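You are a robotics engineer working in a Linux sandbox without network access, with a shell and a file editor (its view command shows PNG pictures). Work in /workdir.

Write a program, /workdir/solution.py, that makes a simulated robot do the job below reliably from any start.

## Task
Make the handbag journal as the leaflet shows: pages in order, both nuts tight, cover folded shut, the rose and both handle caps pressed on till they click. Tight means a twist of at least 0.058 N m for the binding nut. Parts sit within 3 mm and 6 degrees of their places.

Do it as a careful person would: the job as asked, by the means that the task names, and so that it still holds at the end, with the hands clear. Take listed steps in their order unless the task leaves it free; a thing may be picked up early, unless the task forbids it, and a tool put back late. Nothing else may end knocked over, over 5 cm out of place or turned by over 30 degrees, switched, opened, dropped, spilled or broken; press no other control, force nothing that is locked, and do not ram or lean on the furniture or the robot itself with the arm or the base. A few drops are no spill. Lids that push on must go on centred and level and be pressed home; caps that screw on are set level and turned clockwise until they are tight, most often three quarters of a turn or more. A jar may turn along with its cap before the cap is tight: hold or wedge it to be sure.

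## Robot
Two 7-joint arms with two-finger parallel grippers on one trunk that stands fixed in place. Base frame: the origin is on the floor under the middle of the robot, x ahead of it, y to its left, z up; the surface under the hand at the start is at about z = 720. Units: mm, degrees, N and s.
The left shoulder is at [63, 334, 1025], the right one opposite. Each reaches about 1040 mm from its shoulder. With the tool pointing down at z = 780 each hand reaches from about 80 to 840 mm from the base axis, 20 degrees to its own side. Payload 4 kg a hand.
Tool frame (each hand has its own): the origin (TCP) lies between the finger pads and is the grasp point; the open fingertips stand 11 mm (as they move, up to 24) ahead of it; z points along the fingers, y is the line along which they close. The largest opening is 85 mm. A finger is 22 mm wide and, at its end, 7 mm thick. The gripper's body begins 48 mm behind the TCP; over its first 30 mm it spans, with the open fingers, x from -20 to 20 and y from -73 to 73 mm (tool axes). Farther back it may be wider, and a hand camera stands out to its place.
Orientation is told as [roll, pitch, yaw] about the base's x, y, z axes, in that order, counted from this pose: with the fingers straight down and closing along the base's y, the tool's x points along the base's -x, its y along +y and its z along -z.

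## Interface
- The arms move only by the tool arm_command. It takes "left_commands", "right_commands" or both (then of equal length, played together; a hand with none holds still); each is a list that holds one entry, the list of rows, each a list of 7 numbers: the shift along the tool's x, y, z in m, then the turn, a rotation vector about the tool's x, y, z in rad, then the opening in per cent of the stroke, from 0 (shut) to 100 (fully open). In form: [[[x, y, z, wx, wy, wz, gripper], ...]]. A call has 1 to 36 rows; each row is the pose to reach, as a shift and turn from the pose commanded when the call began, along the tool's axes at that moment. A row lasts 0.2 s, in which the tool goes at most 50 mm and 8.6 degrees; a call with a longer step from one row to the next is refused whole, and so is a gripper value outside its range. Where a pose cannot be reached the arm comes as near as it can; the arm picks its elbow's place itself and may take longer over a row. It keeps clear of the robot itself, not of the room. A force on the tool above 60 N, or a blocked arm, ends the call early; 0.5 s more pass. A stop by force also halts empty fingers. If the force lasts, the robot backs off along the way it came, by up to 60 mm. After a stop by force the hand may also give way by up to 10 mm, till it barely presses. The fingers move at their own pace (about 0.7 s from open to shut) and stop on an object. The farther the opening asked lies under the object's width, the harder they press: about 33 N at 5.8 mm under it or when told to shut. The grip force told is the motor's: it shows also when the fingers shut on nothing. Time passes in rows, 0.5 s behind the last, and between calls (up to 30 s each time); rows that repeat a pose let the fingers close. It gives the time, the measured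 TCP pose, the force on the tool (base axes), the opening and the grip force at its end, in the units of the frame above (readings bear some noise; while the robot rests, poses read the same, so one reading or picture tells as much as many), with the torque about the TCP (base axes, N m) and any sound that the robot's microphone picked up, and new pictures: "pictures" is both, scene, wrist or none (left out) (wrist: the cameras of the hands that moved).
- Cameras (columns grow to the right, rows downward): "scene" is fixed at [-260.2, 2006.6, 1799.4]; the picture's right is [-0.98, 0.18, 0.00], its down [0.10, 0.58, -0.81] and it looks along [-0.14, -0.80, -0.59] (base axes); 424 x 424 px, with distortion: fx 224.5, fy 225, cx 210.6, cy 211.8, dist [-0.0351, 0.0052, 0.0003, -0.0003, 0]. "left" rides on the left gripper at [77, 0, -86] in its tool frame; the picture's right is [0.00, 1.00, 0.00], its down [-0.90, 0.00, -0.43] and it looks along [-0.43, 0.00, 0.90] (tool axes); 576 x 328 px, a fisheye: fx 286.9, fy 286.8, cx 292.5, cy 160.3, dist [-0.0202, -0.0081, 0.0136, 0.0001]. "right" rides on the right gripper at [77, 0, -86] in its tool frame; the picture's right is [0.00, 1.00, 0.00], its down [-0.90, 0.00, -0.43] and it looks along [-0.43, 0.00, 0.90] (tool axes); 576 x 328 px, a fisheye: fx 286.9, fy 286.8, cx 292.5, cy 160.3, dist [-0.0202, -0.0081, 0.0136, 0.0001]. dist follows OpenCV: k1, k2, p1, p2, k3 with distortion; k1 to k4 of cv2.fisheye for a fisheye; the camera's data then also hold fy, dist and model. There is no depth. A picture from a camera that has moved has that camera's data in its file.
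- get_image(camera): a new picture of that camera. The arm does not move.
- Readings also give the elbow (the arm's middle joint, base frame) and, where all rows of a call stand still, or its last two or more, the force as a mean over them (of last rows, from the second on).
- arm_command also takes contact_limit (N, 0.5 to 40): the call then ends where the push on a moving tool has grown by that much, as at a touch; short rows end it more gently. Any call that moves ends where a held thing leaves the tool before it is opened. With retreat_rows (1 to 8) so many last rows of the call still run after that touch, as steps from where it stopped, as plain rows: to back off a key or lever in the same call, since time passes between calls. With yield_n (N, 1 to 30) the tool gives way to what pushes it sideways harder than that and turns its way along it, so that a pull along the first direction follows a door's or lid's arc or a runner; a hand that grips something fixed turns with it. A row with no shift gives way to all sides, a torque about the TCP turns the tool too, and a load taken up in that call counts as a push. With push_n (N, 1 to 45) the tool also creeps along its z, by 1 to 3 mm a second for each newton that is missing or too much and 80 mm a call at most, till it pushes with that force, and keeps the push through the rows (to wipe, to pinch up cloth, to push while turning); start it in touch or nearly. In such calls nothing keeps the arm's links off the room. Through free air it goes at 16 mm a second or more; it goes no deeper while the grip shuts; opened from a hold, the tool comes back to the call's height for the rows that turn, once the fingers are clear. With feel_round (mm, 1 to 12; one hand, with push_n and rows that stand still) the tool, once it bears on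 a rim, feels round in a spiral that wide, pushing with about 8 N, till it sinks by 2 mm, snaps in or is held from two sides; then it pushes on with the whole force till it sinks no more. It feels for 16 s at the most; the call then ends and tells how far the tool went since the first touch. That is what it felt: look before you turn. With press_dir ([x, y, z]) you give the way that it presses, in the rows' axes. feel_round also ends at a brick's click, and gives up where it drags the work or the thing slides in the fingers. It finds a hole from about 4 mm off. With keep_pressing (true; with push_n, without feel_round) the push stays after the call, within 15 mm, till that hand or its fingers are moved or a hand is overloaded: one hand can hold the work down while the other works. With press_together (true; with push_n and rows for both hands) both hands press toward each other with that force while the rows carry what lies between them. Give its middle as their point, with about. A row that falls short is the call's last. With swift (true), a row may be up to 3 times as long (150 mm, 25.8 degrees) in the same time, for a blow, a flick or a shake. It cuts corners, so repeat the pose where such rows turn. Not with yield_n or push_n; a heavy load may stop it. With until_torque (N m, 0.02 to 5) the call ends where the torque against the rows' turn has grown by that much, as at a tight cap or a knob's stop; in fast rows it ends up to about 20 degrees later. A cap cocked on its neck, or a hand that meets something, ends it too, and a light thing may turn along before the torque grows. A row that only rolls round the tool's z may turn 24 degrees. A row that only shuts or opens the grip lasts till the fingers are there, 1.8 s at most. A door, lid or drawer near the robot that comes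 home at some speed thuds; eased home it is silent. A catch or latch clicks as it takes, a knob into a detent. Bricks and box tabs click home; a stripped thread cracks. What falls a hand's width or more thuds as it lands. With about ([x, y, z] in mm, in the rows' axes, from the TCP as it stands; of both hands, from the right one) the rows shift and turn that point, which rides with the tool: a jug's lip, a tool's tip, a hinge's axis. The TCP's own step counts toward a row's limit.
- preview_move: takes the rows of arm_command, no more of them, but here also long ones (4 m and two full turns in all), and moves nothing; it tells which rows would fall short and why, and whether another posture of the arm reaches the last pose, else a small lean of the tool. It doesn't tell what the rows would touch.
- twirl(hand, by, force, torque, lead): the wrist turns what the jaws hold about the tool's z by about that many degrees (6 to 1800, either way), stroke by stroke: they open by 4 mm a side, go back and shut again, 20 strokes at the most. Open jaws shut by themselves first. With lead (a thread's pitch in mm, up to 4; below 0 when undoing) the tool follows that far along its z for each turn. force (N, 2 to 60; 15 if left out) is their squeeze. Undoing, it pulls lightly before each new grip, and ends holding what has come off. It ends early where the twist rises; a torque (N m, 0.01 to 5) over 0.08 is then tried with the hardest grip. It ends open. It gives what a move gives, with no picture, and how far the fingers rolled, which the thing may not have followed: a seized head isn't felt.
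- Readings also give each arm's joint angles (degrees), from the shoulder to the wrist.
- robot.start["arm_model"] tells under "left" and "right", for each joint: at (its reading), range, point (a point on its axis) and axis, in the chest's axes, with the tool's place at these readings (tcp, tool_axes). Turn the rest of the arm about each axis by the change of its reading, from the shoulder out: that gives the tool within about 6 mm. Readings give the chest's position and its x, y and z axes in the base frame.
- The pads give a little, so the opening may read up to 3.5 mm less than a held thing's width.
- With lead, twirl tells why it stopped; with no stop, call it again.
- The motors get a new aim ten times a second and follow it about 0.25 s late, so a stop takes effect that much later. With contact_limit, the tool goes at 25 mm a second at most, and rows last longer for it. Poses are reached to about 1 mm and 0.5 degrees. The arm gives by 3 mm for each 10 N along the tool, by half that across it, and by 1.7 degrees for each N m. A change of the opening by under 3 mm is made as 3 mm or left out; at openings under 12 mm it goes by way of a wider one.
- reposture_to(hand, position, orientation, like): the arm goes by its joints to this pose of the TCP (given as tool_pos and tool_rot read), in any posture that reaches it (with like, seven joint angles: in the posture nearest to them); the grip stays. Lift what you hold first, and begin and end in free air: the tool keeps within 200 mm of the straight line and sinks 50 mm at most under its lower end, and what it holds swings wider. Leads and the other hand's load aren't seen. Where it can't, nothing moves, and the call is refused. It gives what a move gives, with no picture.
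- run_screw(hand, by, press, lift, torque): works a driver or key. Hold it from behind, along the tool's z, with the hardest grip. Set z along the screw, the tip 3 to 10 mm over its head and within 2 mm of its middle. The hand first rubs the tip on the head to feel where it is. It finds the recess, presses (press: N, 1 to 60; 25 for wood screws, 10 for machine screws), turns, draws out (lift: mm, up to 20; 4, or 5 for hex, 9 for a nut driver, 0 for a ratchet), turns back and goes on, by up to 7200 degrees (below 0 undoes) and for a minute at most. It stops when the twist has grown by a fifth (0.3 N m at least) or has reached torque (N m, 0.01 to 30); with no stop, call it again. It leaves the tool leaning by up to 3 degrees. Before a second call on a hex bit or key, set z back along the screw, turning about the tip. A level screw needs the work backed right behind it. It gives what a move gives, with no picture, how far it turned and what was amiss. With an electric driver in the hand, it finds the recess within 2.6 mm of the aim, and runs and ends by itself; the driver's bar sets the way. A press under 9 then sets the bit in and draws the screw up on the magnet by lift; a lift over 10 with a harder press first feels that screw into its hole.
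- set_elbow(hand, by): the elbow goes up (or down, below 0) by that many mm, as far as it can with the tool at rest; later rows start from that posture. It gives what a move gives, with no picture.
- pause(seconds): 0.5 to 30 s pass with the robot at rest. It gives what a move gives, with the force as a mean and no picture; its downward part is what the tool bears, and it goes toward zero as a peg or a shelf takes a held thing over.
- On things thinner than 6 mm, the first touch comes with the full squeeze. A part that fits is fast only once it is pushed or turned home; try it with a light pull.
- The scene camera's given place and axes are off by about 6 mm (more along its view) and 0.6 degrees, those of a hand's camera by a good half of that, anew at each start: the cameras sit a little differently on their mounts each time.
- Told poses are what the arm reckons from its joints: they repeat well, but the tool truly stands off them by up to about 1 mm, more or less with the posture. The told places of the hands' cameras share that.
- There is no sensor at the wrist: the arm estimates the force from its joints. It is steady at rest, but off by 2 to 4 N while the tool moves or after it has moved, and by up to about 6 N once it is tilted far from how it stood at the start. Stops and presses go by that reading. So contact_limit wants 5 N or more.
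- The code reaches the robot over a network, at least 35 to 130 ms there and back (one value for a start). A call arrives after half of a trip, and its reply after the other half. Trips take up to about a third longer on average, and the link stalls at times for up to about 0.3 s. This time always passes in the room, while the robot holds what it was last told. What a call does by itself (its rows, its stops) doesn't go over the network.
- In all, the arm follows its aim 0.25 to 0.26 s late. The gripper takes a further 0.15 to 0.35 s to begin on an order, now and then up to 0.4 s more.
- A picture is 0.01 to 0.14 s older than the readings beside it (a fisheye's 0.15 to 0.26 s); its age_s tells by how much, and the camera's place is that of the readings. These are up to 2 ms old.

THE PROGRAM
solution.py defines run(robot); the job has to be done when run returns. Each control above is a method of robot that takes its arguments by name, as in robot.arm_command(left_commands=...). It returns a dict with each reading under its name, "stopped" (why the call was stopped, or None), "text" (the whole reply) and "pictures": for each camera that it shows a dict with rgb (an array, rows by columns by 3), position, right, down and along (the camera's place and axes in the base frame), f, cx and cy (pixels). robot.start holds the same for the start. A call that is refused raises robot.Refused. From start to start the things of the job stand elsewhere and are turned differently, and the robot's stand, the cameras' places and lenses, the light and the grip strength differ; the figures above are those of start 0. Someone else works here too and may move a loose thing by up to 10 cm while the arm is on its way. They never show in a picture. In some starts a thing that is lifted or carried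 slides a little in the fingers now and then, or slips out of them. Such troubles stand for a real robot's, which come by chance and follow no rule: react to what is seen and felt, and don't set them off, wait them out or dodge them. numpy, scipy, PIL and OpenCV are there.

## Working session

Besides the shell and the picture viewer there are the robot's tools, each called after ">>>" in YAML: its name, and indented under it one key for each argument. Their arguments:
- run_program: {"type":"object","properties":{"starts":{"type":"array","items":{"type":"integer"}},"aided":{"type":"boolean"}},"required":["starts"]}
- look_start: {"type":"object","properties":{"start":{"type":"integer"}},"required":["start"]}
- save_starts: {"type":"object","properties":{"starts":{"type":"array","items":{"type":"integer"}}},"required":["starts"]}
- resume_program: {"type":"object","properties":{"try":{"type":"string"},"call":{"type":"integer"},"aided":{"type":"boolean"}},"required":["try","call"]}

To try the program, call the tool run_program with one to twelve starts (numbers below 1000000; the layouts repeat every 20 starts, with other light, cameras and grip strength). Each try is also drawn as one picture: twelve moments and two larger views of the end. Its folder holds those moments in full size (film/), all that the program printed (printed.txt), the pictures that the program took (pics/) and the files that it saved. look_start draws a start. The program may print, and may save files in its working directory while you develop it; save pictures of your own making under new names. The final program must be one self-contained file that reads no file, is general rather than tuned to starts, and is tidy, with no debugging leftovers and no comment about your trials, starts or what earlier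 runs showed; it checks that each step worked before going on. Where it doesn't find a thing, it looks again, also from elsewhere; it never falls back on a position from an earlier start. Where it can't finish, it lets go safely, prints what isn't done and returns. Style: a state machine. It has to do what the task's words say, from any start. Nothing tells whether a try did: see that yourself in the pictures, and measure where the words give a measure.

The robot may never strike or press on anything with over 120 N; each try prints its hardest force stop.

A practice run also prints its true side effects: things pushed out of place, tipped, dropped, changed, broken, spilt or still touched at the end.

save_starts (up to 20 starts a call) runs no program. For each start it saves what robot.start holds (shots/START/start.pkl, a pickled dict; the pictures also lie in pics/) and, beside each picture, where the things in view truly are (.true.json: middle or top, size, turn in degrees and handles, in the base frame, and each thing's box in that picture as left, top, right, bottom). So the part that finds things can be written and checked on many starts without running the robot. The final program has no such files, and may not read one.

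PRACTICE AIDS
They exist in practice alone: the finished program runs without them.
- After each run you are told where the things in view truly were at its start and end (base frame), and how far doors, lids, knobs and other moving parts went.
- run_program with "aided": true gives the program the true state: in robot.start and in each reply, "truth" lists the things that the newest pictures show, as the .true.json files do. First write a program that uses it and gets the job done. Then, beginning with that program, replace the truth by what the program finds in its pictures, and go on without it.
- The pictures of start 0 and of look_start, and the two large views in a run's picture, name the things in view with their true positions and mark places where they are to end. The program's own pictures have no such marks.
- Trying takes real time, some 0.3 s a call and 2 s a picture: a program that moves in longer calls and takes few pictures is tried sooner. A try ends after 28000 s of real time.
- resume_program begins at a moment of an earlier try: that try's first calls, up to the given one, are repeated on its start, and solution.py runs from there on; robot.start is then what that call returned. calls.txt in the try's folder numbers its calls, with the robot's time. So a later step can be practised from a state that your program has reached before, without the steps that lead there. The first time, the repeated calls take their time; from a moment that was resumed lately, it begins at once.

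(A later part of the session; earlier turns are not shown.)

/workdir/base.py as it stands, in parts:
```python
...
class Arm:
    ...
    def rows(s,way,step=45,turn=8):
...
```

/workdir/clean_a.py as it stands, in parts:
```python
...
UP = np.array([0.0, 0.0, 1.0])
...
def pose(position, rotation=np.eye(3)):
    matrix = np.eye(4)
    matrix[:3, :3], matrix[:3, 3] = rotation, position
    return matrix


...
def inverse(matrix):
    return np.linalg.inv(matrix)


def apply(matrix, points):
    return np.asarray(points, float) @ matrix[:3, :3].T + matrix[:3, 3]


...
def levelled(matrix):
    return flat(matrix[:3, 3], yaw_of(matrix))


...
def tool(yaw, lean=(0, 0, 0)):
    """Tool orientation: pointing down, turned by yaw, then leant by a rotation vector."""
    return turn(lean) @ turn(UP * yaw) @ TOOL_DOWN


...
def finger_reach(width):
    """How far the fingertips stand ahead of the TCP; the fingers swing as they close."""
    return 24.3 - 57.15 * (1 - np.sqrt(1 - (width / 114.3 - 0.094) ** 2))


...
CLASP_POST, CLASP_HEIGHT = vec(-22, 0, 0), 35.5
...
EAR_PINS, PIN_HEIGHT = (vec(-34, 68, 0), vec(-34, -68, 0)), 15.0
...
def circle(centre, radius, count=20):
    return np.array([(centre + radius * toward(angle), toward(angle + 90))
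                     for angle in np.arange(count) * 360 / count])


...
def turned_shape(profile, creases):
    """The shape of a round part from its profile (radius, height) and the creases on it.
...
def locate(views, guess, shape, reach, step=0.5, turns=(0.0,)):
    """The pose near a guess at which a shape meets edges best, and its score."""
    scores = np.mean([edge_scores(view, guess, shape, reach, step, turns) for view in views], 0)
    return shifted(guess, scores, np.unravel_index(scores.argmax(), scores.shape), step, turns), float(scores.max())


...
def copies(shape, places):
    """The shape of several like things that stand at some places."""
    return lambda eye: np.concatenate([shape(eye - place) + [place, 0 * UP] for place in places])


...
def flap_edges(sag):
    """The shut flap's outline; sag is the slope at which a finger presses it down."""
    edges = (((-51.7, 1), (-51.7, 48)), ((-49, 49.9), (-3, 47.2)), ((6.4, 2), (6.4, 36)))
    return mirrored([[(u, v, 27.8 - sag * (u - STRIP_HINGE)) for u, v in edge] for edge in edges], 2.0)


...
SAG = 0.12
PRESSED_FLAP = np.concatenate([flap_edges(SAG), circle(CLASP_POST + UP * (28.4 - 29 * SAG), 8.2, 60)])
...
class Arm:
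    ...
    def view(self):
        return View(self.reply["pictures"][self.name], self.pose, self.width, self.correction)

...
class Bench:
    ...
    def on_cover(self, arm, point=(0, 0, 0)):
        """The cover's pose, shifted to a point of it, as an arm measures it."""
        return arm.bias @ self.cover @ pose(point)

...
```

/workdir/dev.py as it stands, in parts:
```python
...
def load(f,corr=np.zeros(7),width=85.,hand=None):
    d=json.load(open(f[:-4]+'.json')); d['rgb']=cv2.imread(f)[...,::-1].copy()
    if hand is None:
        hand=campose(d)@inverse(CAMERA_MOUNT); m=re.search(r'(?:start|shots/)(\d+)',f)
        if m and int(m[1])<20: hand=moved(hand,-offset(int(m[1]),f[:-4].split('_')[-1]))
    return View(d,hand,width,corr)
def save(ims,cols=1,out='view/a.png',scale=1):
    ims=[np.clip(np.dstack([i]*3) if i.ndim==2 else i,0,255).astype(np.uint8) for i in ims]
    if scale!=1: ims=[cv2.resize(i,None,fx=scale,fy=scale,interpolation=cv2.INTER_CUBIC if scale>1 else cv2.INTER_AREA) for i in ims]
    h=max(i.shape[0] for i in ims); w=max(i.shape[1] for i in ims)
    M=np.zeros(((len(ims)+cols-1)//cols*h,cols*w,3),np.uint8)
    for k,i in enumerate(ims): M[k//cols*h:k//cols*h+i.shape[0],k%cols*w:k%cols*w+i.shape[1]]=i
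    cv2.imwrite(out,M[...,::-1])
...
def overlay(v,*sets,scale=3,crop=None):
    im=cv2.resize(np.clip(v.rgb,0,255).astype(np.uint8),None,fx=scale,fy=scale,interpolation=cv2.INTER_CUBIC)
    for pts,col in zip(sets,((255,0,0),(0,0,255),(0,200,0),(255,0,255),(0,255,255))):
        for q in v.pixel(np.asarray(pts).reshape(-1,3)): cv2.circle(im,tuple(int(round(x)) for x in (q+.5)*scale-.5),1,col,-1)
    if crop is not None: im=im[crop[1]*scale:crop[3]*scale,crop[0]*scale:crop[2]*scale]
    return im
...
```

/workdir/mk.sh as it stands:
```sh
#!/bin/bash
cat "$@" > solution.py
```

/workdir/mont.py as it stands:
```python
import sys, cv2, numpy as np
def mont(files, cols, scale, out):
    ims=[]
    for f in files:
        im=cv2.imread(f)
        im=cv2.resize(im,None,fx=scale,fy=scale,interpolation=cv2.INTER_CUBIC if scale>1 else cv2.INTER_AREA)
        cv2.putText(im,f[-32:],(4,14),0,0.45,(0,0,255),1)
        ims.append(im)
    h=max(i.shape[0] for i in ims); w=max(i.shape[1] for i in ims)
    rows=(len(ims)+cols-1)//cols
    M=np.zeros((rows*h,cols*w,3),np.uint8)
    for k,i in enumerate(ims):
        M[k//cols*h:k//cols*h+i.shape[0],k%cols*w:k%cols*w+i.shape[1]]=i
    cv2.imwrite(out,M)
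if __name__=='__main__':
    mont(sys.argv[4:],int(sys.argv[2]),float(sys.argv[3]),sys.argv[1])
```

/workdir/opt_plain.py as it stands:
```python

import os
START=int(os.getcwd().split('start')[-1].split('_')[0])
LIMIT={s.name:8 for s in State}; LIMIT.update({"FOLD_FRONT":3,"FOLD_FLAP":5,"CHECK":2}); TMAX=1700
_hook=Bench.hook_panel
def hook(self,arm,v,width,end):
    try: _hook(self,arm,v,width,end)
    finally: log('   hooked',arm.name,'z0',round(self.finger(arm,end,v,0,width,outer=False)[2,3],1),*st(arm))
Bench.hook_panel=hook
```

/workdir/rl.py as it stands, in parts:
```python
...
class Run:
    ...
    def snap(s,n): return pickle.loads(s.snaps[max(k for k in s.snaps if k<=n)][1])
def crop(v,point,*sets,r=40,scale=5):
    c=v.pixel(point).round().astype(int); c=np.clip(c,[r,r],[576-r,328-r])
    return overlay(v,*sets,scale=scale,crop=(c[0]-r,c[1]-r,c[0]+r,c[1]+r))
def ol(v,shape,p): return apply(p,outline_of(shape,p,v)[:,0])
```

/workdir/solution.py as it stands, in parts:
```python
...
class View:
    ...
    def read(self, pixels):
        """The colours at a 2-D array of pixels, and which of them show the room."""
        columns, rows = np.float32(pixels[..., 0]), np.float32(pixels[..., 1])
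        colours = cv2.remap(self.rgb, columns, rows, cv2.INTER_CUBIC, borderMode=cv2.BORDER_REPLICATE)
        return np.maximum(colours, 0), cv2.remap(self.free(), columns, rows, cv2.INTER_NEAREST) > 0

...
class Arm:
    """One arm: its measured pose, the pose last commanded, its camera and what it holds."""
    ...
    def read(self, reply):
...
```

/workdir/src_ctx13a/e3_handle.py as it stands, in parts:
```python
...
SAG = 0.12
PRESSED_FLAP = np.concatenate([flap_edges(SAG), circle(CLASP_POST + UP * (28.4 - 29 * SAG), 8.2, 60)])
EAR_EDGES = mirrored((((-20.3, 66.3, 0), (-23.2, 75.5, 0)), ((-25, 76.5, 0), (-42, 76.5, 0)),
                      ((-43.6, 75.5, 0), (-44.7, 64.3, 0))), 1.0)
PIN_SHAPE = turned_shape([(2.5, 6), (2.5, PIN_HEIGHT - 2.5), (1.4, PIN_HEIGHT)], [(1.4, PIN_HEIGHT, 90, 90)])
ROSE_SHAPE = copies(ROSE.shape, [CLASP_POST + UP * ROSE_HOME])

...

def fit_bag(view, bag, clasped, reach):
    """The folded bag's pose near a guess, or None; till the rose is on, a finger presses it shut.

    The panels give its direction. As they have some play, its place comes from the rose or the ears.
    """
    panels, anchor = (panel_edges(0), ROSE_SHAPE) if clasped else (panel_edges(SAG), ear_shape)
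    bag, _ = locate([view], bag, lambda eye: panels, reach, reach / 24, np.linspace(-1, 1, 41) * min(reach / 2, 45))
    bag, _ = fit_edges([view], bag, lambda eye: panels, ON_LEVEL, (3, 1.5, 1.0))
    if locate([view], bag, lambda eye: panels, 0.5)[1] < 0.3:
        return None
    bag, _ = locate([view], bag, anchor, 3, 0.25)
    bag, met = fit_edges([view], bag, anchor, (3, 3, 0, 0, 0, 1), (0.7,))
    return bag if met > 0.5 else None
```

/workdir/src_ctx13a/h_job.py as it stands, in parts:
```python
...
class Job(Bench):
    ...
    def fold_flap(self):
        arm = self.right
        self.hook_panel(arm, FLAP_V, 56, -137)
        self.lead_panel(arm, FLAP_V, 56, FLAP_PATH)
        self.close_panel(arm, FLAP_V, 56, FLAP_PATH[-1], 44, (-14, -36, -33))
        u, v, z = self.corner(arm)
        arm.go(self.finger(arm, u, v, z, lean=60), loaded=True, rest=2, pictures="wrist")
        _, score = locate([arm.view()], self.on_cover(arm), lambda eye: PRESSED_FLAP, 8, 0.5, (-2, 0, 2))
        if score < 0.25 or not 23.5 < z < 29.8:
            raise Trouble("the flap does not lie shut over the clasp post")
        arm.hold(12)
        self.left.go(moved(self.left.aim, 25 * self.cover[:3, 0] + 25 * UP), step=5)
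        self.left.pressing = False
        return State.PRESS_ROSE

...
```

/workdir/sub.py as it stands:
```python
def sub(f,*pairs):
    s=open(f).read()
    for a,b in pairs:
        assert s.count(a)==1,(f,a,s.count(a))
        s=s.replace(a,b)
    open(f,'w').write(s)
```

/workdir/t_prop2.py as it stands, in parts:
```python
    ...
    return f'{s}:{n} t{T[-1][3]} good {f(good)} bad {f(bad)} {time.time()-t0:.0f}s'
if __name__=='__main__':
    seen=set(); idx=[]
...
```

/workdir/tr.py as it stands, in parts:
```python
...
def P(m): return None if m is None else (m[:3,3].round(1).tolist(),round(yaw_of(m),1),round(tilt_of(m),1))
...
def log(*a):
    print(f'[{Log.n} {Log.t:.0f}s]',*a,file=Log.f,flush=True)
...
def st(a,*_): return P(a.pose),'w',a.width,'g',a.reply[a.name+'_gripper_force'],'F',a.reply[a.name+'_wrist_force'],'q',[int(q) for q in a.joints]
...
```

View /workdir/view/a.png

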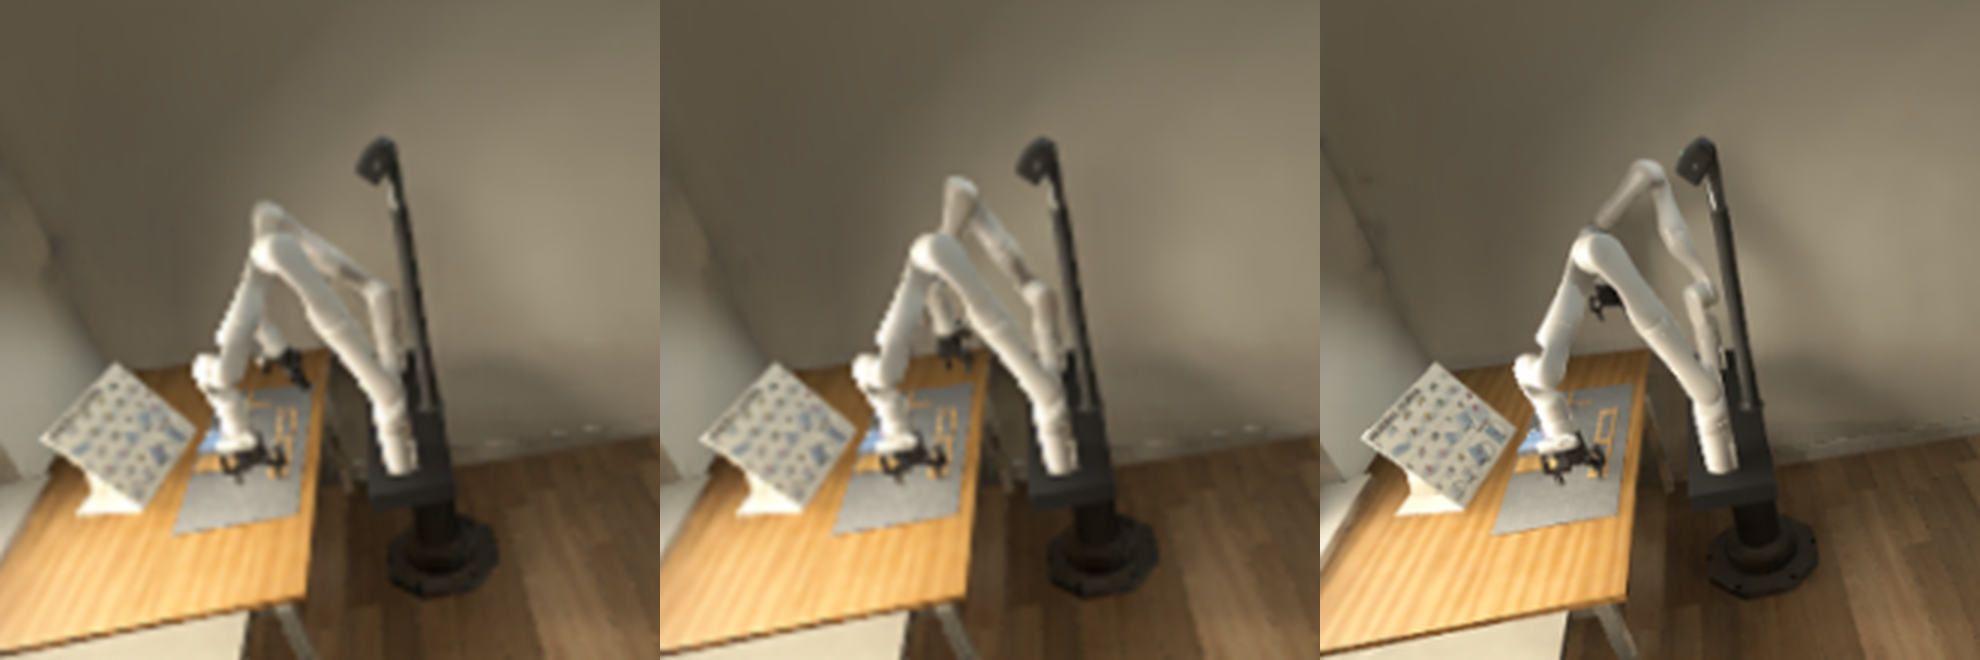

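```bash
cd /workdir; python3 - <<'E'
import os,glob
L=[l.split() for l in open('runs/042_start265/calls.txt') if l[0].isdigit()]
pics={int(os.path.basename(f).split('_')[0]) for f in glob.glob('runs/042_start265/pics/*.json')}
print(len(L),L[-1]); 
p=0
o=[]
for l in L:
    n,t=int(l[0]),float(l[1])
    if n>=474: o.append(f"{n}{'*' if n in pics else ''}:{t-p:.1f}")
    p=t
print(' '.join(o))
E
tail -3 runs/042_start265/calls.txt
```

```text
639 ['639', '1397.8', 's', 'arm_command']
474:1.6 475:1.0 476*:5.4 477:1.6 478:6.5 479:1.4 480:1.5 481:1.0 482:2.6 483*:0.8 484:1.2 485:1.0 486:7.9 487:1.1 488:6.8 489:1.4 490:2.6 491:1.5 492:1.4 493*:0.8 494:1.4 495:1.3 496*:1.0 497:3.0 498:1.6 499*:3.7 500:1.8 501:1.6 502*:1.0 503:4.4 504:1.5 505*:6.6 506:1.5 507:1.6 508:1.0 509:2.6 510:0.8 511:1.3 512:1.0 513:6.5 514:1.2 515:5.6 516:1.5 517:2.6 518:1.2 519*:1.3 520:0.8 521*:1.9 522*:1.4 523:0.9 524*:3.0 525:1.5 526:3.5 527*:1.8 528:1.6 529:1.0 530*:4.4 531:1.6 532:6.4 533*:1.4 534:1.6 535:1.0 536:2.6 537*:0.8 538:1.3 539:1.2 540:5.9 541:1.2 542:5.0 543:1.4 544:2.6 545:1.2 546:1.4 547:0.7 548:4.8 549:1.6 550:2.3 551:2.9 552*:2.3 553:2.8 554:2.1 555*:3.5 556:1.4 557:0.8 558*:3.1 559:1.6 560:3.3 561*:3.4 562:1.6 563:1.0 564:4.4 565*:1.6 566:6.3 567:1.4 568:1.5 569:1.1 570:2.6 571:0.7 572:1.4 573:1.0 574:5.7 575:1.1 576:1.2 577:0.8 578:2.2 579:2.3 580*:1.9 581:1.4 582:1.0 583*:3.0 584:1.6 585:3.7 586*:1.0 587:1.6 588:1.0 589*:4.4 590:1.5 591:6.5 592:1.5 593*:1.6 594:1.0 595:2.6 596:0.8 597:1.4 598:1.0 599:4.8 600:0.8 601:2.5 602:1.1 603:1.2 604:1.4 605:0.8 606:2.5 607*:1.3 608*:0.9 609*:3.0 610*:1.6 611*:4.0 612*:1.2 613*:1.6 614:1.0 615*:2.6 616:0.8 617:1.3 618*:1.0 619:2.2 620:1.8 621:1.5 622*:2.2 623:2.5 624:2.6 625*:2.6 626:1.6 627:1.5 628*:1.0 629:1.1 630:3.2 631:5.6 632:1.6 633:1.0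 634:1.5 635:1.6 636:0.8 637:1.4 638*:1.0 639*:3.5
637 1393.3 s arm_command
638 1394.3 s arm_command
639 1397.8 s arm_command
```

```bash
cd /workdir; cat dev.py | head -50; cat rl.py; python3 - <<'E'
import json,glob,os,numpy as np
# flap check pictures: right camera leaning 60 deg
for d in sorted(glob.glob('runs/04[2]_*'))+sorted(glob.glob('runs/03[2347]_*')):
    o=[]
    for f in sorted(glob.glob(d+'/pics/*_right.json')):
        j=json.load(open(f))
        if -0.55<j['along'][2]<-0.35: o.append(os.path.basename(f)[:-11])
    print(d[5:],o)
E
```

```text
import glob,json,time,sys
exec(''.join(open(f).read() for f in sorted(glob.glob('/workdir/src/[a-e]*.py'))))
np.set_printoptions(suppress=True,linewidth=200,precision=2)
import pickle,re,functools
def campose(d):
    l,_,r=np.linalg.svd([d["right"],d["down"],d["along"]]); return pose(d["position"],(l@r).T)
@functools.lru_cache(None)
def offset(s,h):
    st=pickle.load(open(f'shots/{s}/start.pkl','rb'))
    return (campose(st['pictures'][h])@inverse(CAMERA_MOUNT))[:3,3]-st[h+'_tool_pos']
def load(f,corr=np.zeros(7),width=85.,hand=None):
    d=json.load(open(f[:-4]+'.json')); d['rgb']=cv2.imread(f)[...,::-1].copy()
    if hand is None:
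        hand=campose(d)@inverse(CAMERA_MOUNT); m=re.search(r'(?:start|shots/)(\d+)',f)
        if m and int(m[1])<20: hand=moved(hand,-offset(int(m[1]),f[:-4].split('_')[-1]))
    return View(d,hand,width,corr)
def save(ims,cols=1,out='view/a.png',scale=1):
    ims=[np.clip(np.dstack([i]*3) if i.ndim==2 else i,0,255).astype(np.uint8) for i in ims]
    if scale!=1: ims=[cv2.resize(i,None,fx=scale,fy=scale,interpolation=cv2.INTER_CUBIC if scale>1 else cv2.INTER_AREA) for i in ims]
    h=max(i.shape[0] for i in ims); w=max(i.shape[1] for i in ims)
    M=np.zeros(((len(ims)+cols-1)//cols*h,cols*w,3),np.uint8)
    for k,i in enumerate(ims): M[k//cols*h:k//cols*h+i.shape[0],k%cols*w:k%cols*w+i.shape[1]]=i
    cv2.imwrite(out,M[...,::-1])
def P(m): return None if m is None else (m[:3,3].round(2).tolist(),round(yaw_of(m),2),round(tilt_of(m),2))
def overlay(v,*sets,scale=3,crop=None):
    im=cv2.resize(np.clip(v.rgb,0,255).astype(np.uint8),None,fx=scale,fy=scale,interpolation=cv2.INTER_CUBIC)
    for pts,col in zip(sets,((255,0,0),(0,0,255),(0,200,0),(255,0,255),(0,255,255))):
        for q in v.pixel(np.asarray(pts).reshape(-1,3)): cv2.circle(im,tuple(int(round(x)) for x in (q+.5)*scale-.5),1,col,-1)
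    if crop is not None: im=im[crop[1]*scale:crop[3]*scale,crop[0]*scale:crop[2]*scale]
    return im
def pics(run,hand): return sorted(glob.glob(f'runs/{run}/pics/*{hand}.png'))
def toolpose(v): return v.hand
from dev import *
import pickle
class Run:
    def __init__(s,name):
        s.dir=f'runs/{name}'; d=pickle.load(open(s.dir+'/snaps.pkl','rb')); s.snaps=d['snaps']; s.pics={}
        fs=glob.glob(s.dir+'/pics/*t.png'); ps=np.array([json.load(open(f[:-4]+'.json'))['position'] for f in fs]); ns=np.array([int(f.split('/')[-1].split('_')[0]) for f in fs])
        for n,h,c,w,*pos in d['pics']:
            s.pics[n]=(fs[np.argmin(np.linalg.norm(ps-pos[0],axis=1)+abs(ns-n)*1e-5)],c,w,*pos[1:])
    def __call__(s,n): return load(*s.pics[n])
    def snap(s,n): return pickle.loads(s.snaps[max(k for k in s.snaps if k<=n)][1])
def crop(v,point,*sets,r=40,scale=5):
    c=v.pixel(point).round().astype(int); c=np.clip(c,[r,r],[576-r,328-r])
    return overlay(v,*sets,scale=scale,crop=(c[0]-r,c[1]-r,c[0]+r,c[1]+r))
def ol(v,shape,p): return apply(p,outline_of(shape,p,v)[:,0])
042_start260 ['429']
042_start261 ['405']
042_start262 ['422', '442', '462', '481', '499', '518', '536', '555', '575', '593', '613', '632', '651', '669', '688', '706', '725', '744', '763', '782', '802', '820', '840', '858', '876']
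042_start263 ['405']
042_start264 ['409']
042_start265 ['386']
042_start266 ['413']
042_start267 ['410']
042_start268 ['469']
042_start269 ['390']
042_start270 ['428']
042_start271 ['422']
032_start200 ['439', '458']
032_start201 ['701']
032_start202 ['617']
032_start203 ['559']
032_start204 ['450']
032_start205 ['445', '465', '484']
032_start206 ['421']
032_start207 ['410']
032_start208 ['386']
032_start209 ['416', '436']
032_start210 ['429']
032_start211 ['447']
033_start212 ['407']
033_start213 ['381']
033_start214 ['410']
033_start215 ['407']
033_start216 ['558']
033_start217 ['411']
033_start218 ['426']
033_start219 ['396']
033_start220 ['517']
033_start221 ['491']
033_start222 ['435']
033_start223 ['420']
034_start224 []
034_start225 ['387']
034_start227 ['408']
034_start230 ['429']
034_start231 ['478', '552']
034_start233 ['384']
034_start234 ['442']
034_start235 ['404']
034_start236 []
034_start238 ['455']
034_start241 ['404']
034_start242 ['426']
037_start226 ['400']
037_start228 ['387']
037_start229 ['391']
037_start232 []
037_start236 ['417']
037_start237 ['409']
037_start238 ['449']
037_start239 ['386']
037_start240 ['429']
037_start243 ['405']
037_start251 ['448']
037_start256 ['420']
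```

```bash
cd /workdir; python3 mont.py view/a.png 3 1.1 runs/042_start264/pics/409_right.png runs/042_start262/pics/422_right.png runs/042_start262/pics/442_right.png runs/032_start200/pics/439_right.png runs/032_start200/pics/458_right.png runs/032_start205/pics/445_right.png runs/032_start205/pics/465_right.png runs/032_start205/pics/484_right.png runs/032_start209/pics/416_right.png runs/032_start209/pics/436_right.png runs/034_start231/pics/478_right.png runs/034_start231/pics/552_right.png; grep -n "flap\|FLAP" runs/034_start231/log.txt | head -20
```

```text
264:[406 928s] == FOLD_FLAP real 1781
```

View /workdir/view/a.png

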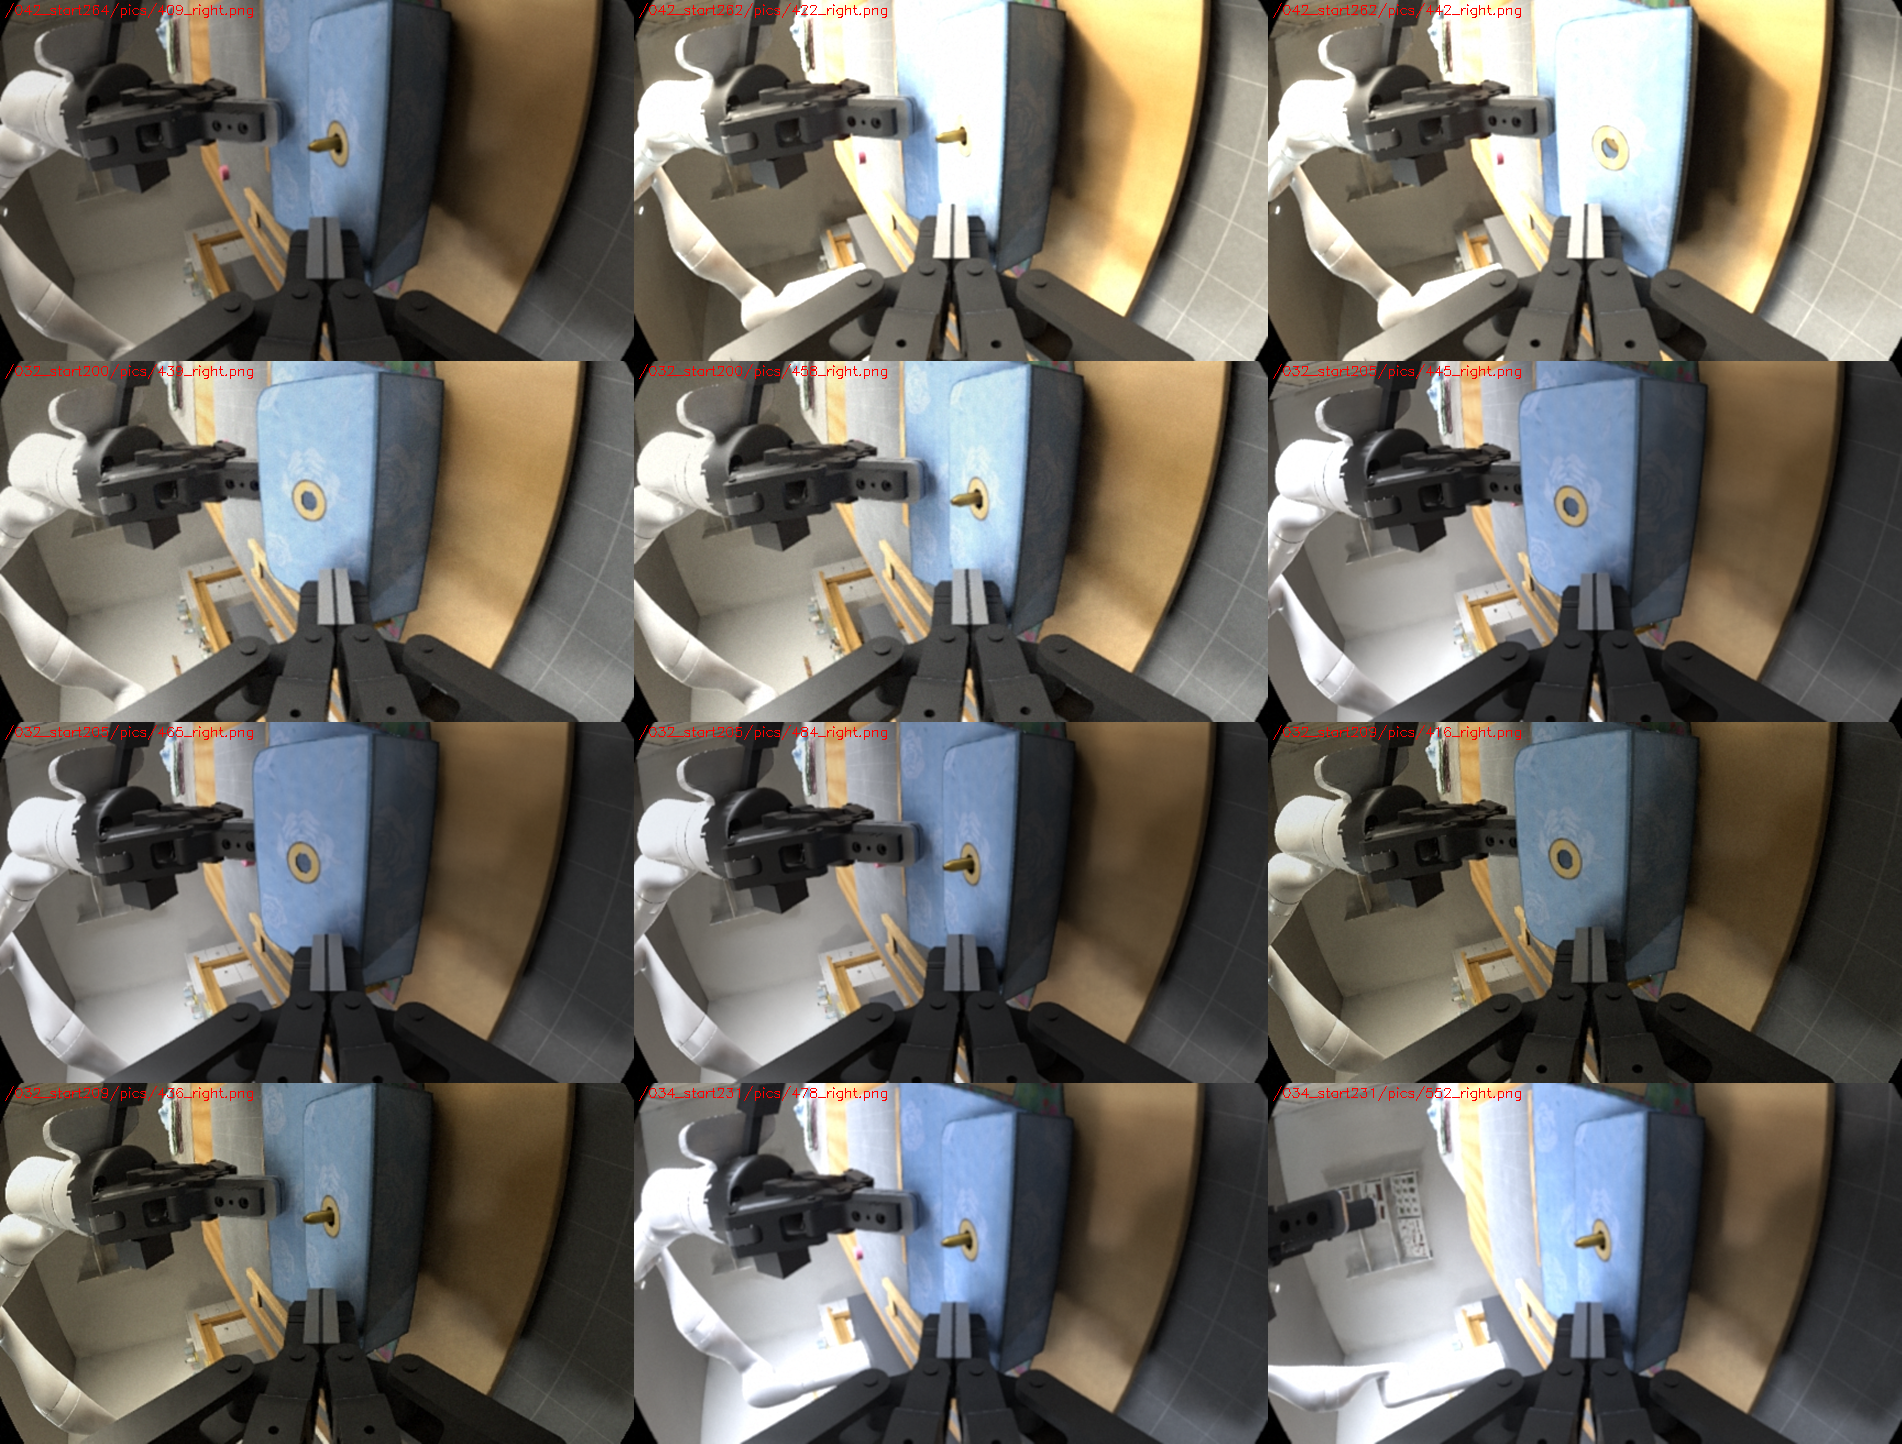

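```bash
cd /workdir; cat > t_flap.py <<'E'
from rl import *
BAD={('042_start262',n) for n in range(430,900)}|{('032_start200',439),('032_start205',445),('032_start205',465),('032_start209',416)}
def finger(u,v,z,lean=60): return pose((u,v,z))@pose((0,0,0),tool(90,(0,-lean,0)))@pose((0,-4,-finger_reach(0)))
def cases():
    for d in sorted(glob.glob('runs/04[2]_*'))+sorted(glob.glob('runs/03[2347]_*'))+sorted(glob.glob('runs/04[3-9]_*')):
        name=d[5:]
        R=Run(name) if glob.glob(d+'/snaps.pkl') else None
        for f in sorted(glob.glob(d+'/pics/*_right.json')):
            j=json.load(open(f)); n=int(f.split('/')[-1][:3])
            if not -0.55<j['along'][2]<-0.35: continue
            f=f[:-5]+'.png'
            if R:
                k=[k for k,p in R.pics.items() if p[0]==f]
                if not k: continue
                v=R(k[0]); s=R.snap(k[0]); c=s['right']['bias']@s['cover']
            else:
                if name=='042_start262' and n>500 and n!=876: continue
                v=load(f,width=0.); c=levelled(v.hand@inverse(finger(-33,32,26.5)))
                if (name,n) in BAD:
                    v0=load(f.replace(f'{n}_','422_'),width=0.); c=levelled(v0.hand@inverse(finger(-33,32,26.5)))
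            yield name,n,v,c,(name,n) in BAD
if __name__=='__main__':
    CLASP=copies(turned_shape([(2.5,27),(2.5,CLASP_HEIGHT-2.5),(1.4,CLASP_HEIGHT)],[(1.4,CLASP_HEIGHT,90,90)]),[CLASP_POST])
    ims=[]
    for name,n,v,c,bad in cases():
        p0,s0=locate([v],c,lambda e:PRESSED_FLAP,8,.5,(-2,0,2))
        p1,s1=locate([v],c,CLASP,8,.5)
        print(name,n,'BAD' if bad else '   ',round(s0,2),round(s1,2),(p0-c)[:2,3],(p1-c)[:2,3])
        if bad or name[:3]=='042': ims.append(crop(v,apply(c,CLASP_POST+UP*30),ol(v,CLASP,p1),r=35,scale=4))
    save(ims,cols=6)
E
python3 t_flap.py
```

```text
042_start260 429     0.32 0.43 [ 8. -3.] [ 7.  -0.5]
042_start261 405     0.27 0.17 [ 6. -8.] [ 8. -3.]
042_start262 422     0.26 0.36 [ 3.5 -3.5] [ 7. -3.]
042_start262 442 BAD 0.1 0.09 [6.5 3. ] [3. 2.]
042_start262 462 BAD 0.11 0.11 [6.5 3. ] [-5.  6.]
042_start262 481 BAD 0.15 0.08 [6.5 8. ] [8.  3.5]
042_start262 499 BAD 0.2 0.08 [7.5 7.5] [-3.5  1. ]
042_start262 876 BAD 0.14 0.22 [ 3.5 -8. ] [4. 8.]
042_start263 405     0.12 0.2 [-5.5 -2. ] [ 6.5 -8. ]
042_start264 409     0.19 0.24 [ 3.5 -8. ] [ 5. -8.]
042_start265 386     0.16 0.17 [ 2. -8.] [ 8. -3.]
042_start266 413     0.11 0.18 [-4. -2.] [ 8. -8.]
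042_start267 410     0.11 0.18 [-6. -8.] [ 6.5 -8. ]
042_start268 469     0.4 0.39 [5. 1.] [5.  2.5]
042_start269 390     0.37 0.42 [ 6. -6.] [ 7. -5.]
042_start270 428     0.36 0.39 [ 2. -8.] [ 2.5 -8. ]
042_start271 422     0.32 0.38 [ 3.5 -5.5] [ 5.5 -6. ]
032_start200 439 BAD 0.22 0.13 [6.5 8. ] [-5.5  8. ]
032_start200 458     0.4 0.41 [5.  0.5] [4. 2.]
032_start201 701     0.3 0.46 [ 4.  -1.5] [5.  0.5]
032_start202 617     0.38 0.45 [ 2.  -3.5] [ 3.  -2.5]
032_start203 559     0.38 0.37 [ 2.  -2.5] [ 2.5 -1.5]
032_start204 450     0.37 0.43 [ 3.5 -0.5] [2.5 1.5]
032_start205 445 BAD 0.2 0.13 [5. 8.] [-5.   7.5]
032_start205 465 BAD 0.21 0.13 [6. 8.] [-4.5  8. ]
032_start205 484     0.39 0.38 [4. 1.] [3.5 3. ]
032_start206 421     0.41 0.38 [ 2.5 -0.5] [2.5 1. ]
032_start207 410     0.4 0.41 [2. 2.] [1.5 3.5]
032_start208 386     0.44 0.45 [ 2. -1.] [2.5 0.5]
032_start209 416 BAD 0.19 0.14 [6.5 7.5] [-7.5  2. ]
032_start209 436     0.38 0.42 [3.5 1.5] [3.5 2.5]
032_start210 429     0.38 0.41 [ 1.5 -0.5] [1.5 1. ]
032_start211 447     0.4 0.37 [ 2.  -1.5] [1.5 0.5]
033_start212 407     0.4 0.43 [ 3.5 -0.5] [3.5 1.5]
033_start213 381     0.38 0.39 [ 2.5 -0.5] [3.  1.5]
033_start214 410     0.41 0.38 [ 4.5 -1.5] [5.  0.5]
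033_start215 407     0.38 0.4 [ 1.  -0.5] [1.  0.5]
033_start216 558     0.36 0.39 [ 5.  -1.5] [5. 1.]
033_start217 411     0.4 0.4 [4.5 0. ] [4.5 1.5]
033_start218 426     0.4 0.39 [ 4.5 -1.5] [4.5 0. ]
033_start219 396     0.4 0.43 [ 3.  -0.5] [3.5 2. ]
033_start220 517     0.39 0.42 [ 4.5 -0.5] [4.  1.5]
033_start221 491     0.35 0.42 [ 4.  -0.5] [4.5 2. ]
033_start222 435     0.38 0.39 [ 3.  -1.5] [3.  0.5]
033_start223 420     0.38 0.35 [ 2.  -1.5] [2. 0.]
034_start225 387     0.4 0.43 [ 3.  -2.5] [ 3.5 -0.5]
034_start227 408     0.39 0.4 [ 2.5 -2. ] [2.5 0. ]
034_start230 429     0.41 0.4 [ 2.  -0.5] [1.5 2. ]
034_start231 478     0.39 0.41 [ 1. -4.] [ 2.5 -2. ]
034_start233 384     0.38 0.43 [2.5 1.5] [2. 3.]
034_start234 442     0.41 0.39 [ 4.5 -2. ] [ 5.  -0.5]
034_start235 404     0.41 0.4 [ 1.5 -1. ] [1.5 1.5]
034_start238 455     0.38 0.41 [ 5. -1.] [5.  0.5]
034_start241 404     0.42 0.44 [5.5 1. ] [5.5 2.5]
034_start242 426     0.38 0.41 [ 2.  -1.5] [3. 1.]
037_start226 400     0.37 0.41 [2. 0.] [2. 1.]
037_start228 387     0.41 0.39 [ 3.5 -0.5] [2.5 1.5]
037_start229 391     0.41 0.38 [6. 1.] [5.5 3. ]
037_start236 417     0.36 0.38 [ 4.5 -2. ] [ 4.  -0.5]
037_start237 409     0.37 0.31 [ 3.5 -1. ] [ 6. -4.]
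037_start238 449     0.38 0.39 [ 5.5 -1.5] [6.5 1. ]
037_start239 386     0.4 0.4 [5. 0.] [5.5 1.5]
037_start240 429     0.39 0.44 [ 3.5 -0.5] [3.5 2. ]
037_start243 405     0.41 0.36 [ 3. -1.] [3.5 1.5]
037_start251 448     0.38 0.42 [ 3.5 -2.5] [ 3.5 -1.5]
037_start256 420     0.38 0.39 [3.5 0. ] [3.5 1.5]
```

```bash
cd /workdir; cat > t_flap2.py <<'E'
from t_flap import *
CLASP=copies(turned_shape([(2.5,27),(2.5,CLASP_HEIGHT-2.5),(1.4,CLASP_HEIGHT)],[(1.4,CLASP_HEIGHT,90,90)]),[CLASP_POST])
ims=[];G=[];
for name,n,v,c,bad in cases():
    r=16 if name[:3]=='042' else 9
    p1,s1=locate([v],c,CLASP,r,.5)
    p0,s0=locate([v],p1,lambda e:flap_edges(SAG),4,.5,(-2,0,2))
    p2,s2=locate([v],p1,lambda e:PRESSED_FLAP,4,.5,(-2,0,2))
    if bad or name[:3]=='042' or min(s0,s1)<.33:
        print(name,n,'BAD' if bad else '   ','post',round(s1,2),'edges',round(s0,2),'both',round(s2,2),(p1-c)[:2,3],(p0-p1)[:2,3])
        ims.append(overlay(v,ol(v,CLASP,p1),apply(p0,flap_edges(SAG)[:,0]),scale=2,crop=(210,0,400,260)))
    else: G.append((s1,s0,s2))
print(np.min(G,0),np.mean(G,0))
save(ims[:18],cols=6,scale=.8)
E
python3 t_flap2.py
```

```text
042_start260 429     post 0.43 edges 0.3 both 0.32 [ 7.  -0.5] [ 1.  -1.5]
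042_start261 405     post 0.3 edges 0.32 both 0.29 [11.5 -9.5] [-4.  3.]
042_start262 422     post 0.36 edges 0.37 both 0.26 [ 7. -3.] [-2.  -0.5]
042_start262 442 BAD post 0.17 edges 0.14 both 0.1 [-16. -16.] [ 0.5 -4. ]
042_start262 462 BAD post 0.15 edges 0.05 both 0.06 [-13. -11.] [-3.5 -2.5]
042_start262 481 BAD post 0.18 edges 0.17 both 0.12 [14.  11.5] [-1.  0.]
042_start262 499 BAD post 0.18 edges 0.08 both 0.08 [-15. -16.] [-4. -4.]
042_start262 876 BAD post 0.26 edges 0.1 both 0.04 [3.5 9.5] [ 1.5 -1. ]
042_start263 405     post 0.43 edges 0.31 both 0.3 [ 10.  -14.5] [-3.5  2. ]
042_start264 409     post 0.4 edges 0.42 both 0.4 [ 5.5 -9.5] [-0.5 -0.5]
042_start265 386     post 0.34 edges 0.33 both 0.35 [ 13. -13.] [2.  3.5]
042_start266 413     post 0.38 edges 0.25 both 0.26 [ 12. -15.] [-4.  4.]
042_start267 410     post 0.4 edges 0.25 both 0.24 [ 10. -16.] [-4.  4.]
042_start268 469     post 0.39 edges 0.43 both 0.4 [5.  2.5] [ 0.  -1.5]
042_start269 390     post 0.42 edges 0.41 both 0.38 [ 7. -5.] [-1.  -0.5]
042_start270 428     post 0.39 edges 0.4 both 0.4 [ 2.5 -8. ] [-1.5 -1. ]
042_start271 422     post 0.38 edges 0.33 both 0.3 [ 5.5 -6. ] [-4.  1.]
032_start200 439 BAD post 0.17 edges 0.17 both 0.13 [-5.  9.] [-1. -4.]
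032_start205 445 BAD post 0.15 edges 0.17 both 0.13 [-5.5  9. ] [ 3.5 -2.5]
032_start205 465 BAD post 0.15 edges 0.17 both 0.14 [-5.  9.] [ 1. -3.]
032_start209 416 BAD post 0.14 edges 0.14 both 0.11 [-7.5  2. ] [2. 4.]
037_start237 409     post 0.31 edges 0.4 both 0.38 [ 6. -4.] [-1.5  4. ]
[0.35 0.35 0.31] [0.4  0.41 0.39]
```

```bash
cd /workdir; cp -r src src_ctx14a; python3 - <<'E'
from sub import sub
sub('src/e3_handle.py',
("PRESSED_FLAP = np.concatenate([flap_edges(SAG), circle(CLASP_POST + UP * (28.4 - 29 * SAG), 8.2, 60)])\n",""),
("ROSE_SHAPE = copies(","CLASP_SHAPE = copies(PIN_SHAPE, [CLASP_POST + UP * (CLASP_HEIGHT - PIN_HEIGHT)])\nROSE_SHAPE = copies("),
('''def fit_bag(view''','''def flap_shut(view, bag):
    """Whether a picture shows the clasp post standing out of the flap, which a finger presses down."""
    bag, post = locate([view], bag, CLASP_SHAPE, 10)
    _, flap = locate([view], bag, lambda eye: flap_edges(SAG), 5, 0.5, (-2, 0, 2))
    return min(post, flap) > 0.21


def fit_bag(view'''))
sub('src/h_job.py',
('''        _, score = locate([arm.view()], self.on_cover(arm), lambda eye: PRESSED_FLAP, 8, 0.5, (-2, 0, 2))
        if score < 0.25 or not 23.5 < z < 29.8:''','''        if not (23.5 < z < 29.8 and flap_shut(arm.view(), self.on_cover(arm))):'''))
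E
cat > t_flap3.py <<'E'
from t_flap import *
for name,n,v,c,bad in cases():
    if name[:3]=='042' and not bad: c=locate([v],c,CLASP_SHAPE,16)[0]
    r=flap_shut(v,c)
    if r==bad: print('WRONG',name,n,bad)
print('ok')
E
python3 t_flap3.py; grep -h "corner right" runs/03[347]_*/log.txt | awk '{print $NF}' | tr -d ']' | sort -n | awk '$1>20' | tr '\n' ' '
```

```text
ok
25.8 25.8 25.83 25.83 25.91 25.91 25.93 25.93 26.03 26.03 26.06 26.06 26.07 26.07 26.08 26.08 26.08 26.08 26.08 26.08 26.13 26.13 26.14 26.14 26.16 26.16 26.16 26.16 26.18 26.18 26.19 26.19 26.25 26.25 26.28 26.28 26.28 26.28 26.28 26.28 26.29 26.29 26.29 26.29 26.35 26.35 26.41 26.41 26.41 26.41 26.42 26.42 26.45 26.45 26.49 26.49 26.49 26.49 26.52 26.52 26.56 26.56 26.58 26.58 26.61 26.61 26.74 27.01 27.03 27.05 27.06 27.07 27.12 27.12 27.13 27.15 27.19 27.21 27.23 27.28 27.29 27.4 27.43 27.45 27.49 27.49 27.5 27.52 27.57 27.6 27.6 27.64 27.66 27.66 27.67 27.67 27.67 27.87 28.0 
```

```bash
cd /workdir; cp opt_plain.py opt.py; cat >> opt.py <<'E'
_play=Arm.play
def play(self,rows,loaded=False,**o):
    r=_play(self,rows,loaded,**o)
    if r and ('blocked' in r or '60' in r):
        log('   STOPPED',self.name,*st(self),'elbow',self.reply[self.name+'_elbow'],'goal',P(rows[-1][0]),rows[-1][1],'from',P(rows[0][0]),rows[0][1])
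    return r
Arm.play=play
_run3=run
def run(robot):
    if robot.start['time_s']>100:
        print(robot.start['text'][:1500])
        r=robot.get_image(camera='scene'); return
    _run3(robot)
E
./mk.sh src/[a-z]*.py tr.py res.py opt.py; python3 -c "import ast;ast.parse(open('solution.py').read())"
```

```text
(no output)
```

>>> resume_program:
  try: "042_start265"
  call: 486

```text
start 265: the program ran to its end; ended at 1075 s after 1 calls; force stops 0; side effects: hj cap1 is still touched; picture: runs/043_start265/film.png
truly, at the start (base frame, mm): journal cover middle [595.0, 59.0, 753.0], turned -90.0 degrees; board page middle [430.0, 80.0, 735.0], turned -90.0 degrees; board page middle [430.0, -105.0, 735.0], turned -90.0 degrees; board page middle [430.0, 265.0, 735.0], turned -90.0 degrees; board page middle [430.0, -12.0, 735.0], turned -90.0 degrees; board page middle [430.0, 173.0, 735.0], turned -90.0 degrees; bead handle middle [584.0, -284.0, 732.0], turned -47.0 degrees; binding nut middle [450.0, 314.0, 730.0], turned -73.0 degrees; binding nut middle [602.0, 394.0, 730.0], turned 108.0 degrees; rose button middle [535.0, 270.0, 732.0], turned -22.0 degrees; handle cap middle [569.0, -145.0, 732.0], turned -36.0 degrees; handle cap middle [369.0, -259.0, 732.0], turned 87.0 degrees; handle rest middle [575.0, -236.0, 730.0], turned -90.0 degrees; journal cover flap middle [595.0, -48.0, 735.0], turned to -0.0 degrees (shut 90.0, open 0.0); journal cover top strip middle [595.0, -6.0, 735.0], turned to -0.0 degrees (shut 90.0, open 0.0); journal cover front panel middle [595.0, 182.0, 735.0], turned to -0.0 degrees (shut 90.0, open 0.0)
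truly, at the end (base frame, mm): journal cover middle [603.0, 61.0, 752.0], turned -89.0 degrees; board page middle [602.0, 81.0, 737.0], turned -89.0 degrees; board page middle [602.0, 81.0, 740.0], turned -89.0 degrees; board page middle [602.0, 81.0, 742.0], turned -89.0 degrees; board page middle [602.0, 81.0, 745.0], turned -89.0 degrees; board page middle [602.0, 81.0, 748.0], turned -89.0 degrees; bead handle middle [605.0, -22.0, 739.0], turned -89.0 degrees; binding nut middle [567.0, 99.0, 754.0], turned -46.0 degrees; binding nut middle [637.0, 101.0, 754.0], turned 97.0 degrees; rose button middle [603.0, 39.0, 769.0], turned 40.0 degrees; handle cap middle [672.0, 28.0, 747.0], turned -36.0 degrees; handle cap middle [408.0, -201.0, 761.0], turned -19.0 degrees; handle rest middle [576.0, -236.0, 730.0], turned -90.0 degrees; page rest middle [431.0, 76.0, 730.0], turned -90.0 degrees; journal cover top strip middle [604.0, 9.0, 748.0], turned to 86.2 degrees (shut 90.0, open 0.0); journal cover flap middle [603.0, 36.0, 763.0], turned to 93.1 degrees (shut 90.0, open 0.0)
truly, parts that move: journal cover flap turns from 90 (shut) to 0 (open) degrees: -0 at the start, -0.1 to 99.1 on the way, 93.1 at the end; journal cover top strip turns from 90 (shut) to 0 (open) degrees: -0 at the start, -0.9 to 93.4 on the way, 86.2 at the end; journal cover front panel turns from 90 (shut) to 0 (open) degrees: -0 at the start, -0.1 to 96.2 on the way, 88.2 at the end; journal cover spine turns from 90 (shut) to 0 (open) degrees: 0 at the start, 0 to 99.9 on the way, 91.5 at the end
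time_s: 1075.0
left_tool_pos: [401.5, 520.2, 900.0]
left_tool_rot: [-0.2, 0.3, -88.9]
left_wrist_force: [-0.6, 2.2, 0.4]
left_wrist_torque: [-0.36, 0.05, -0.16]
left_width: 85.1
left_gripper_force: 0.0
left_joint angles: [0.2, 24.5, 39.8, 110.7, -19.3, 51.6, -41.9]
left_elbow: [237.9, 336.0, 1406.0]
right_tool_pos: [411.8, -213.2, 776.3]
right_tool_rot: [-19.5, 33.3, -104.4]
right_wrist_force: [-0.2, -0.6, -0.4]
right_wrist_torque: [0.07, 0.01, -0.06]
right_width: 12.9
right_gripper_force: 30.3
right_joint angles: [-40.3, 60.0, -49.0, 111.5, 10.1, 37.7, 76.5]
right_elbow: [331.0, -569.8, 1240.1]
right joints allow a turn about the tool's z of: [320.0, -150.0]
the right upper arm leant on something, up to 73 N
chest position: [0.1, -0.0, 1024.7]
chest axes: [[1.0, 0.0, 0.0], [0.0, 1.0, 0.0], [0.0, 0.0, 1.0]]
hardest press of base, trunk or arm so far: 82 N
stops so far: 2
stopped in row 33 (right hand): the arm was blocked (upper arm on something outside); the commanded pose is now the measured one
```

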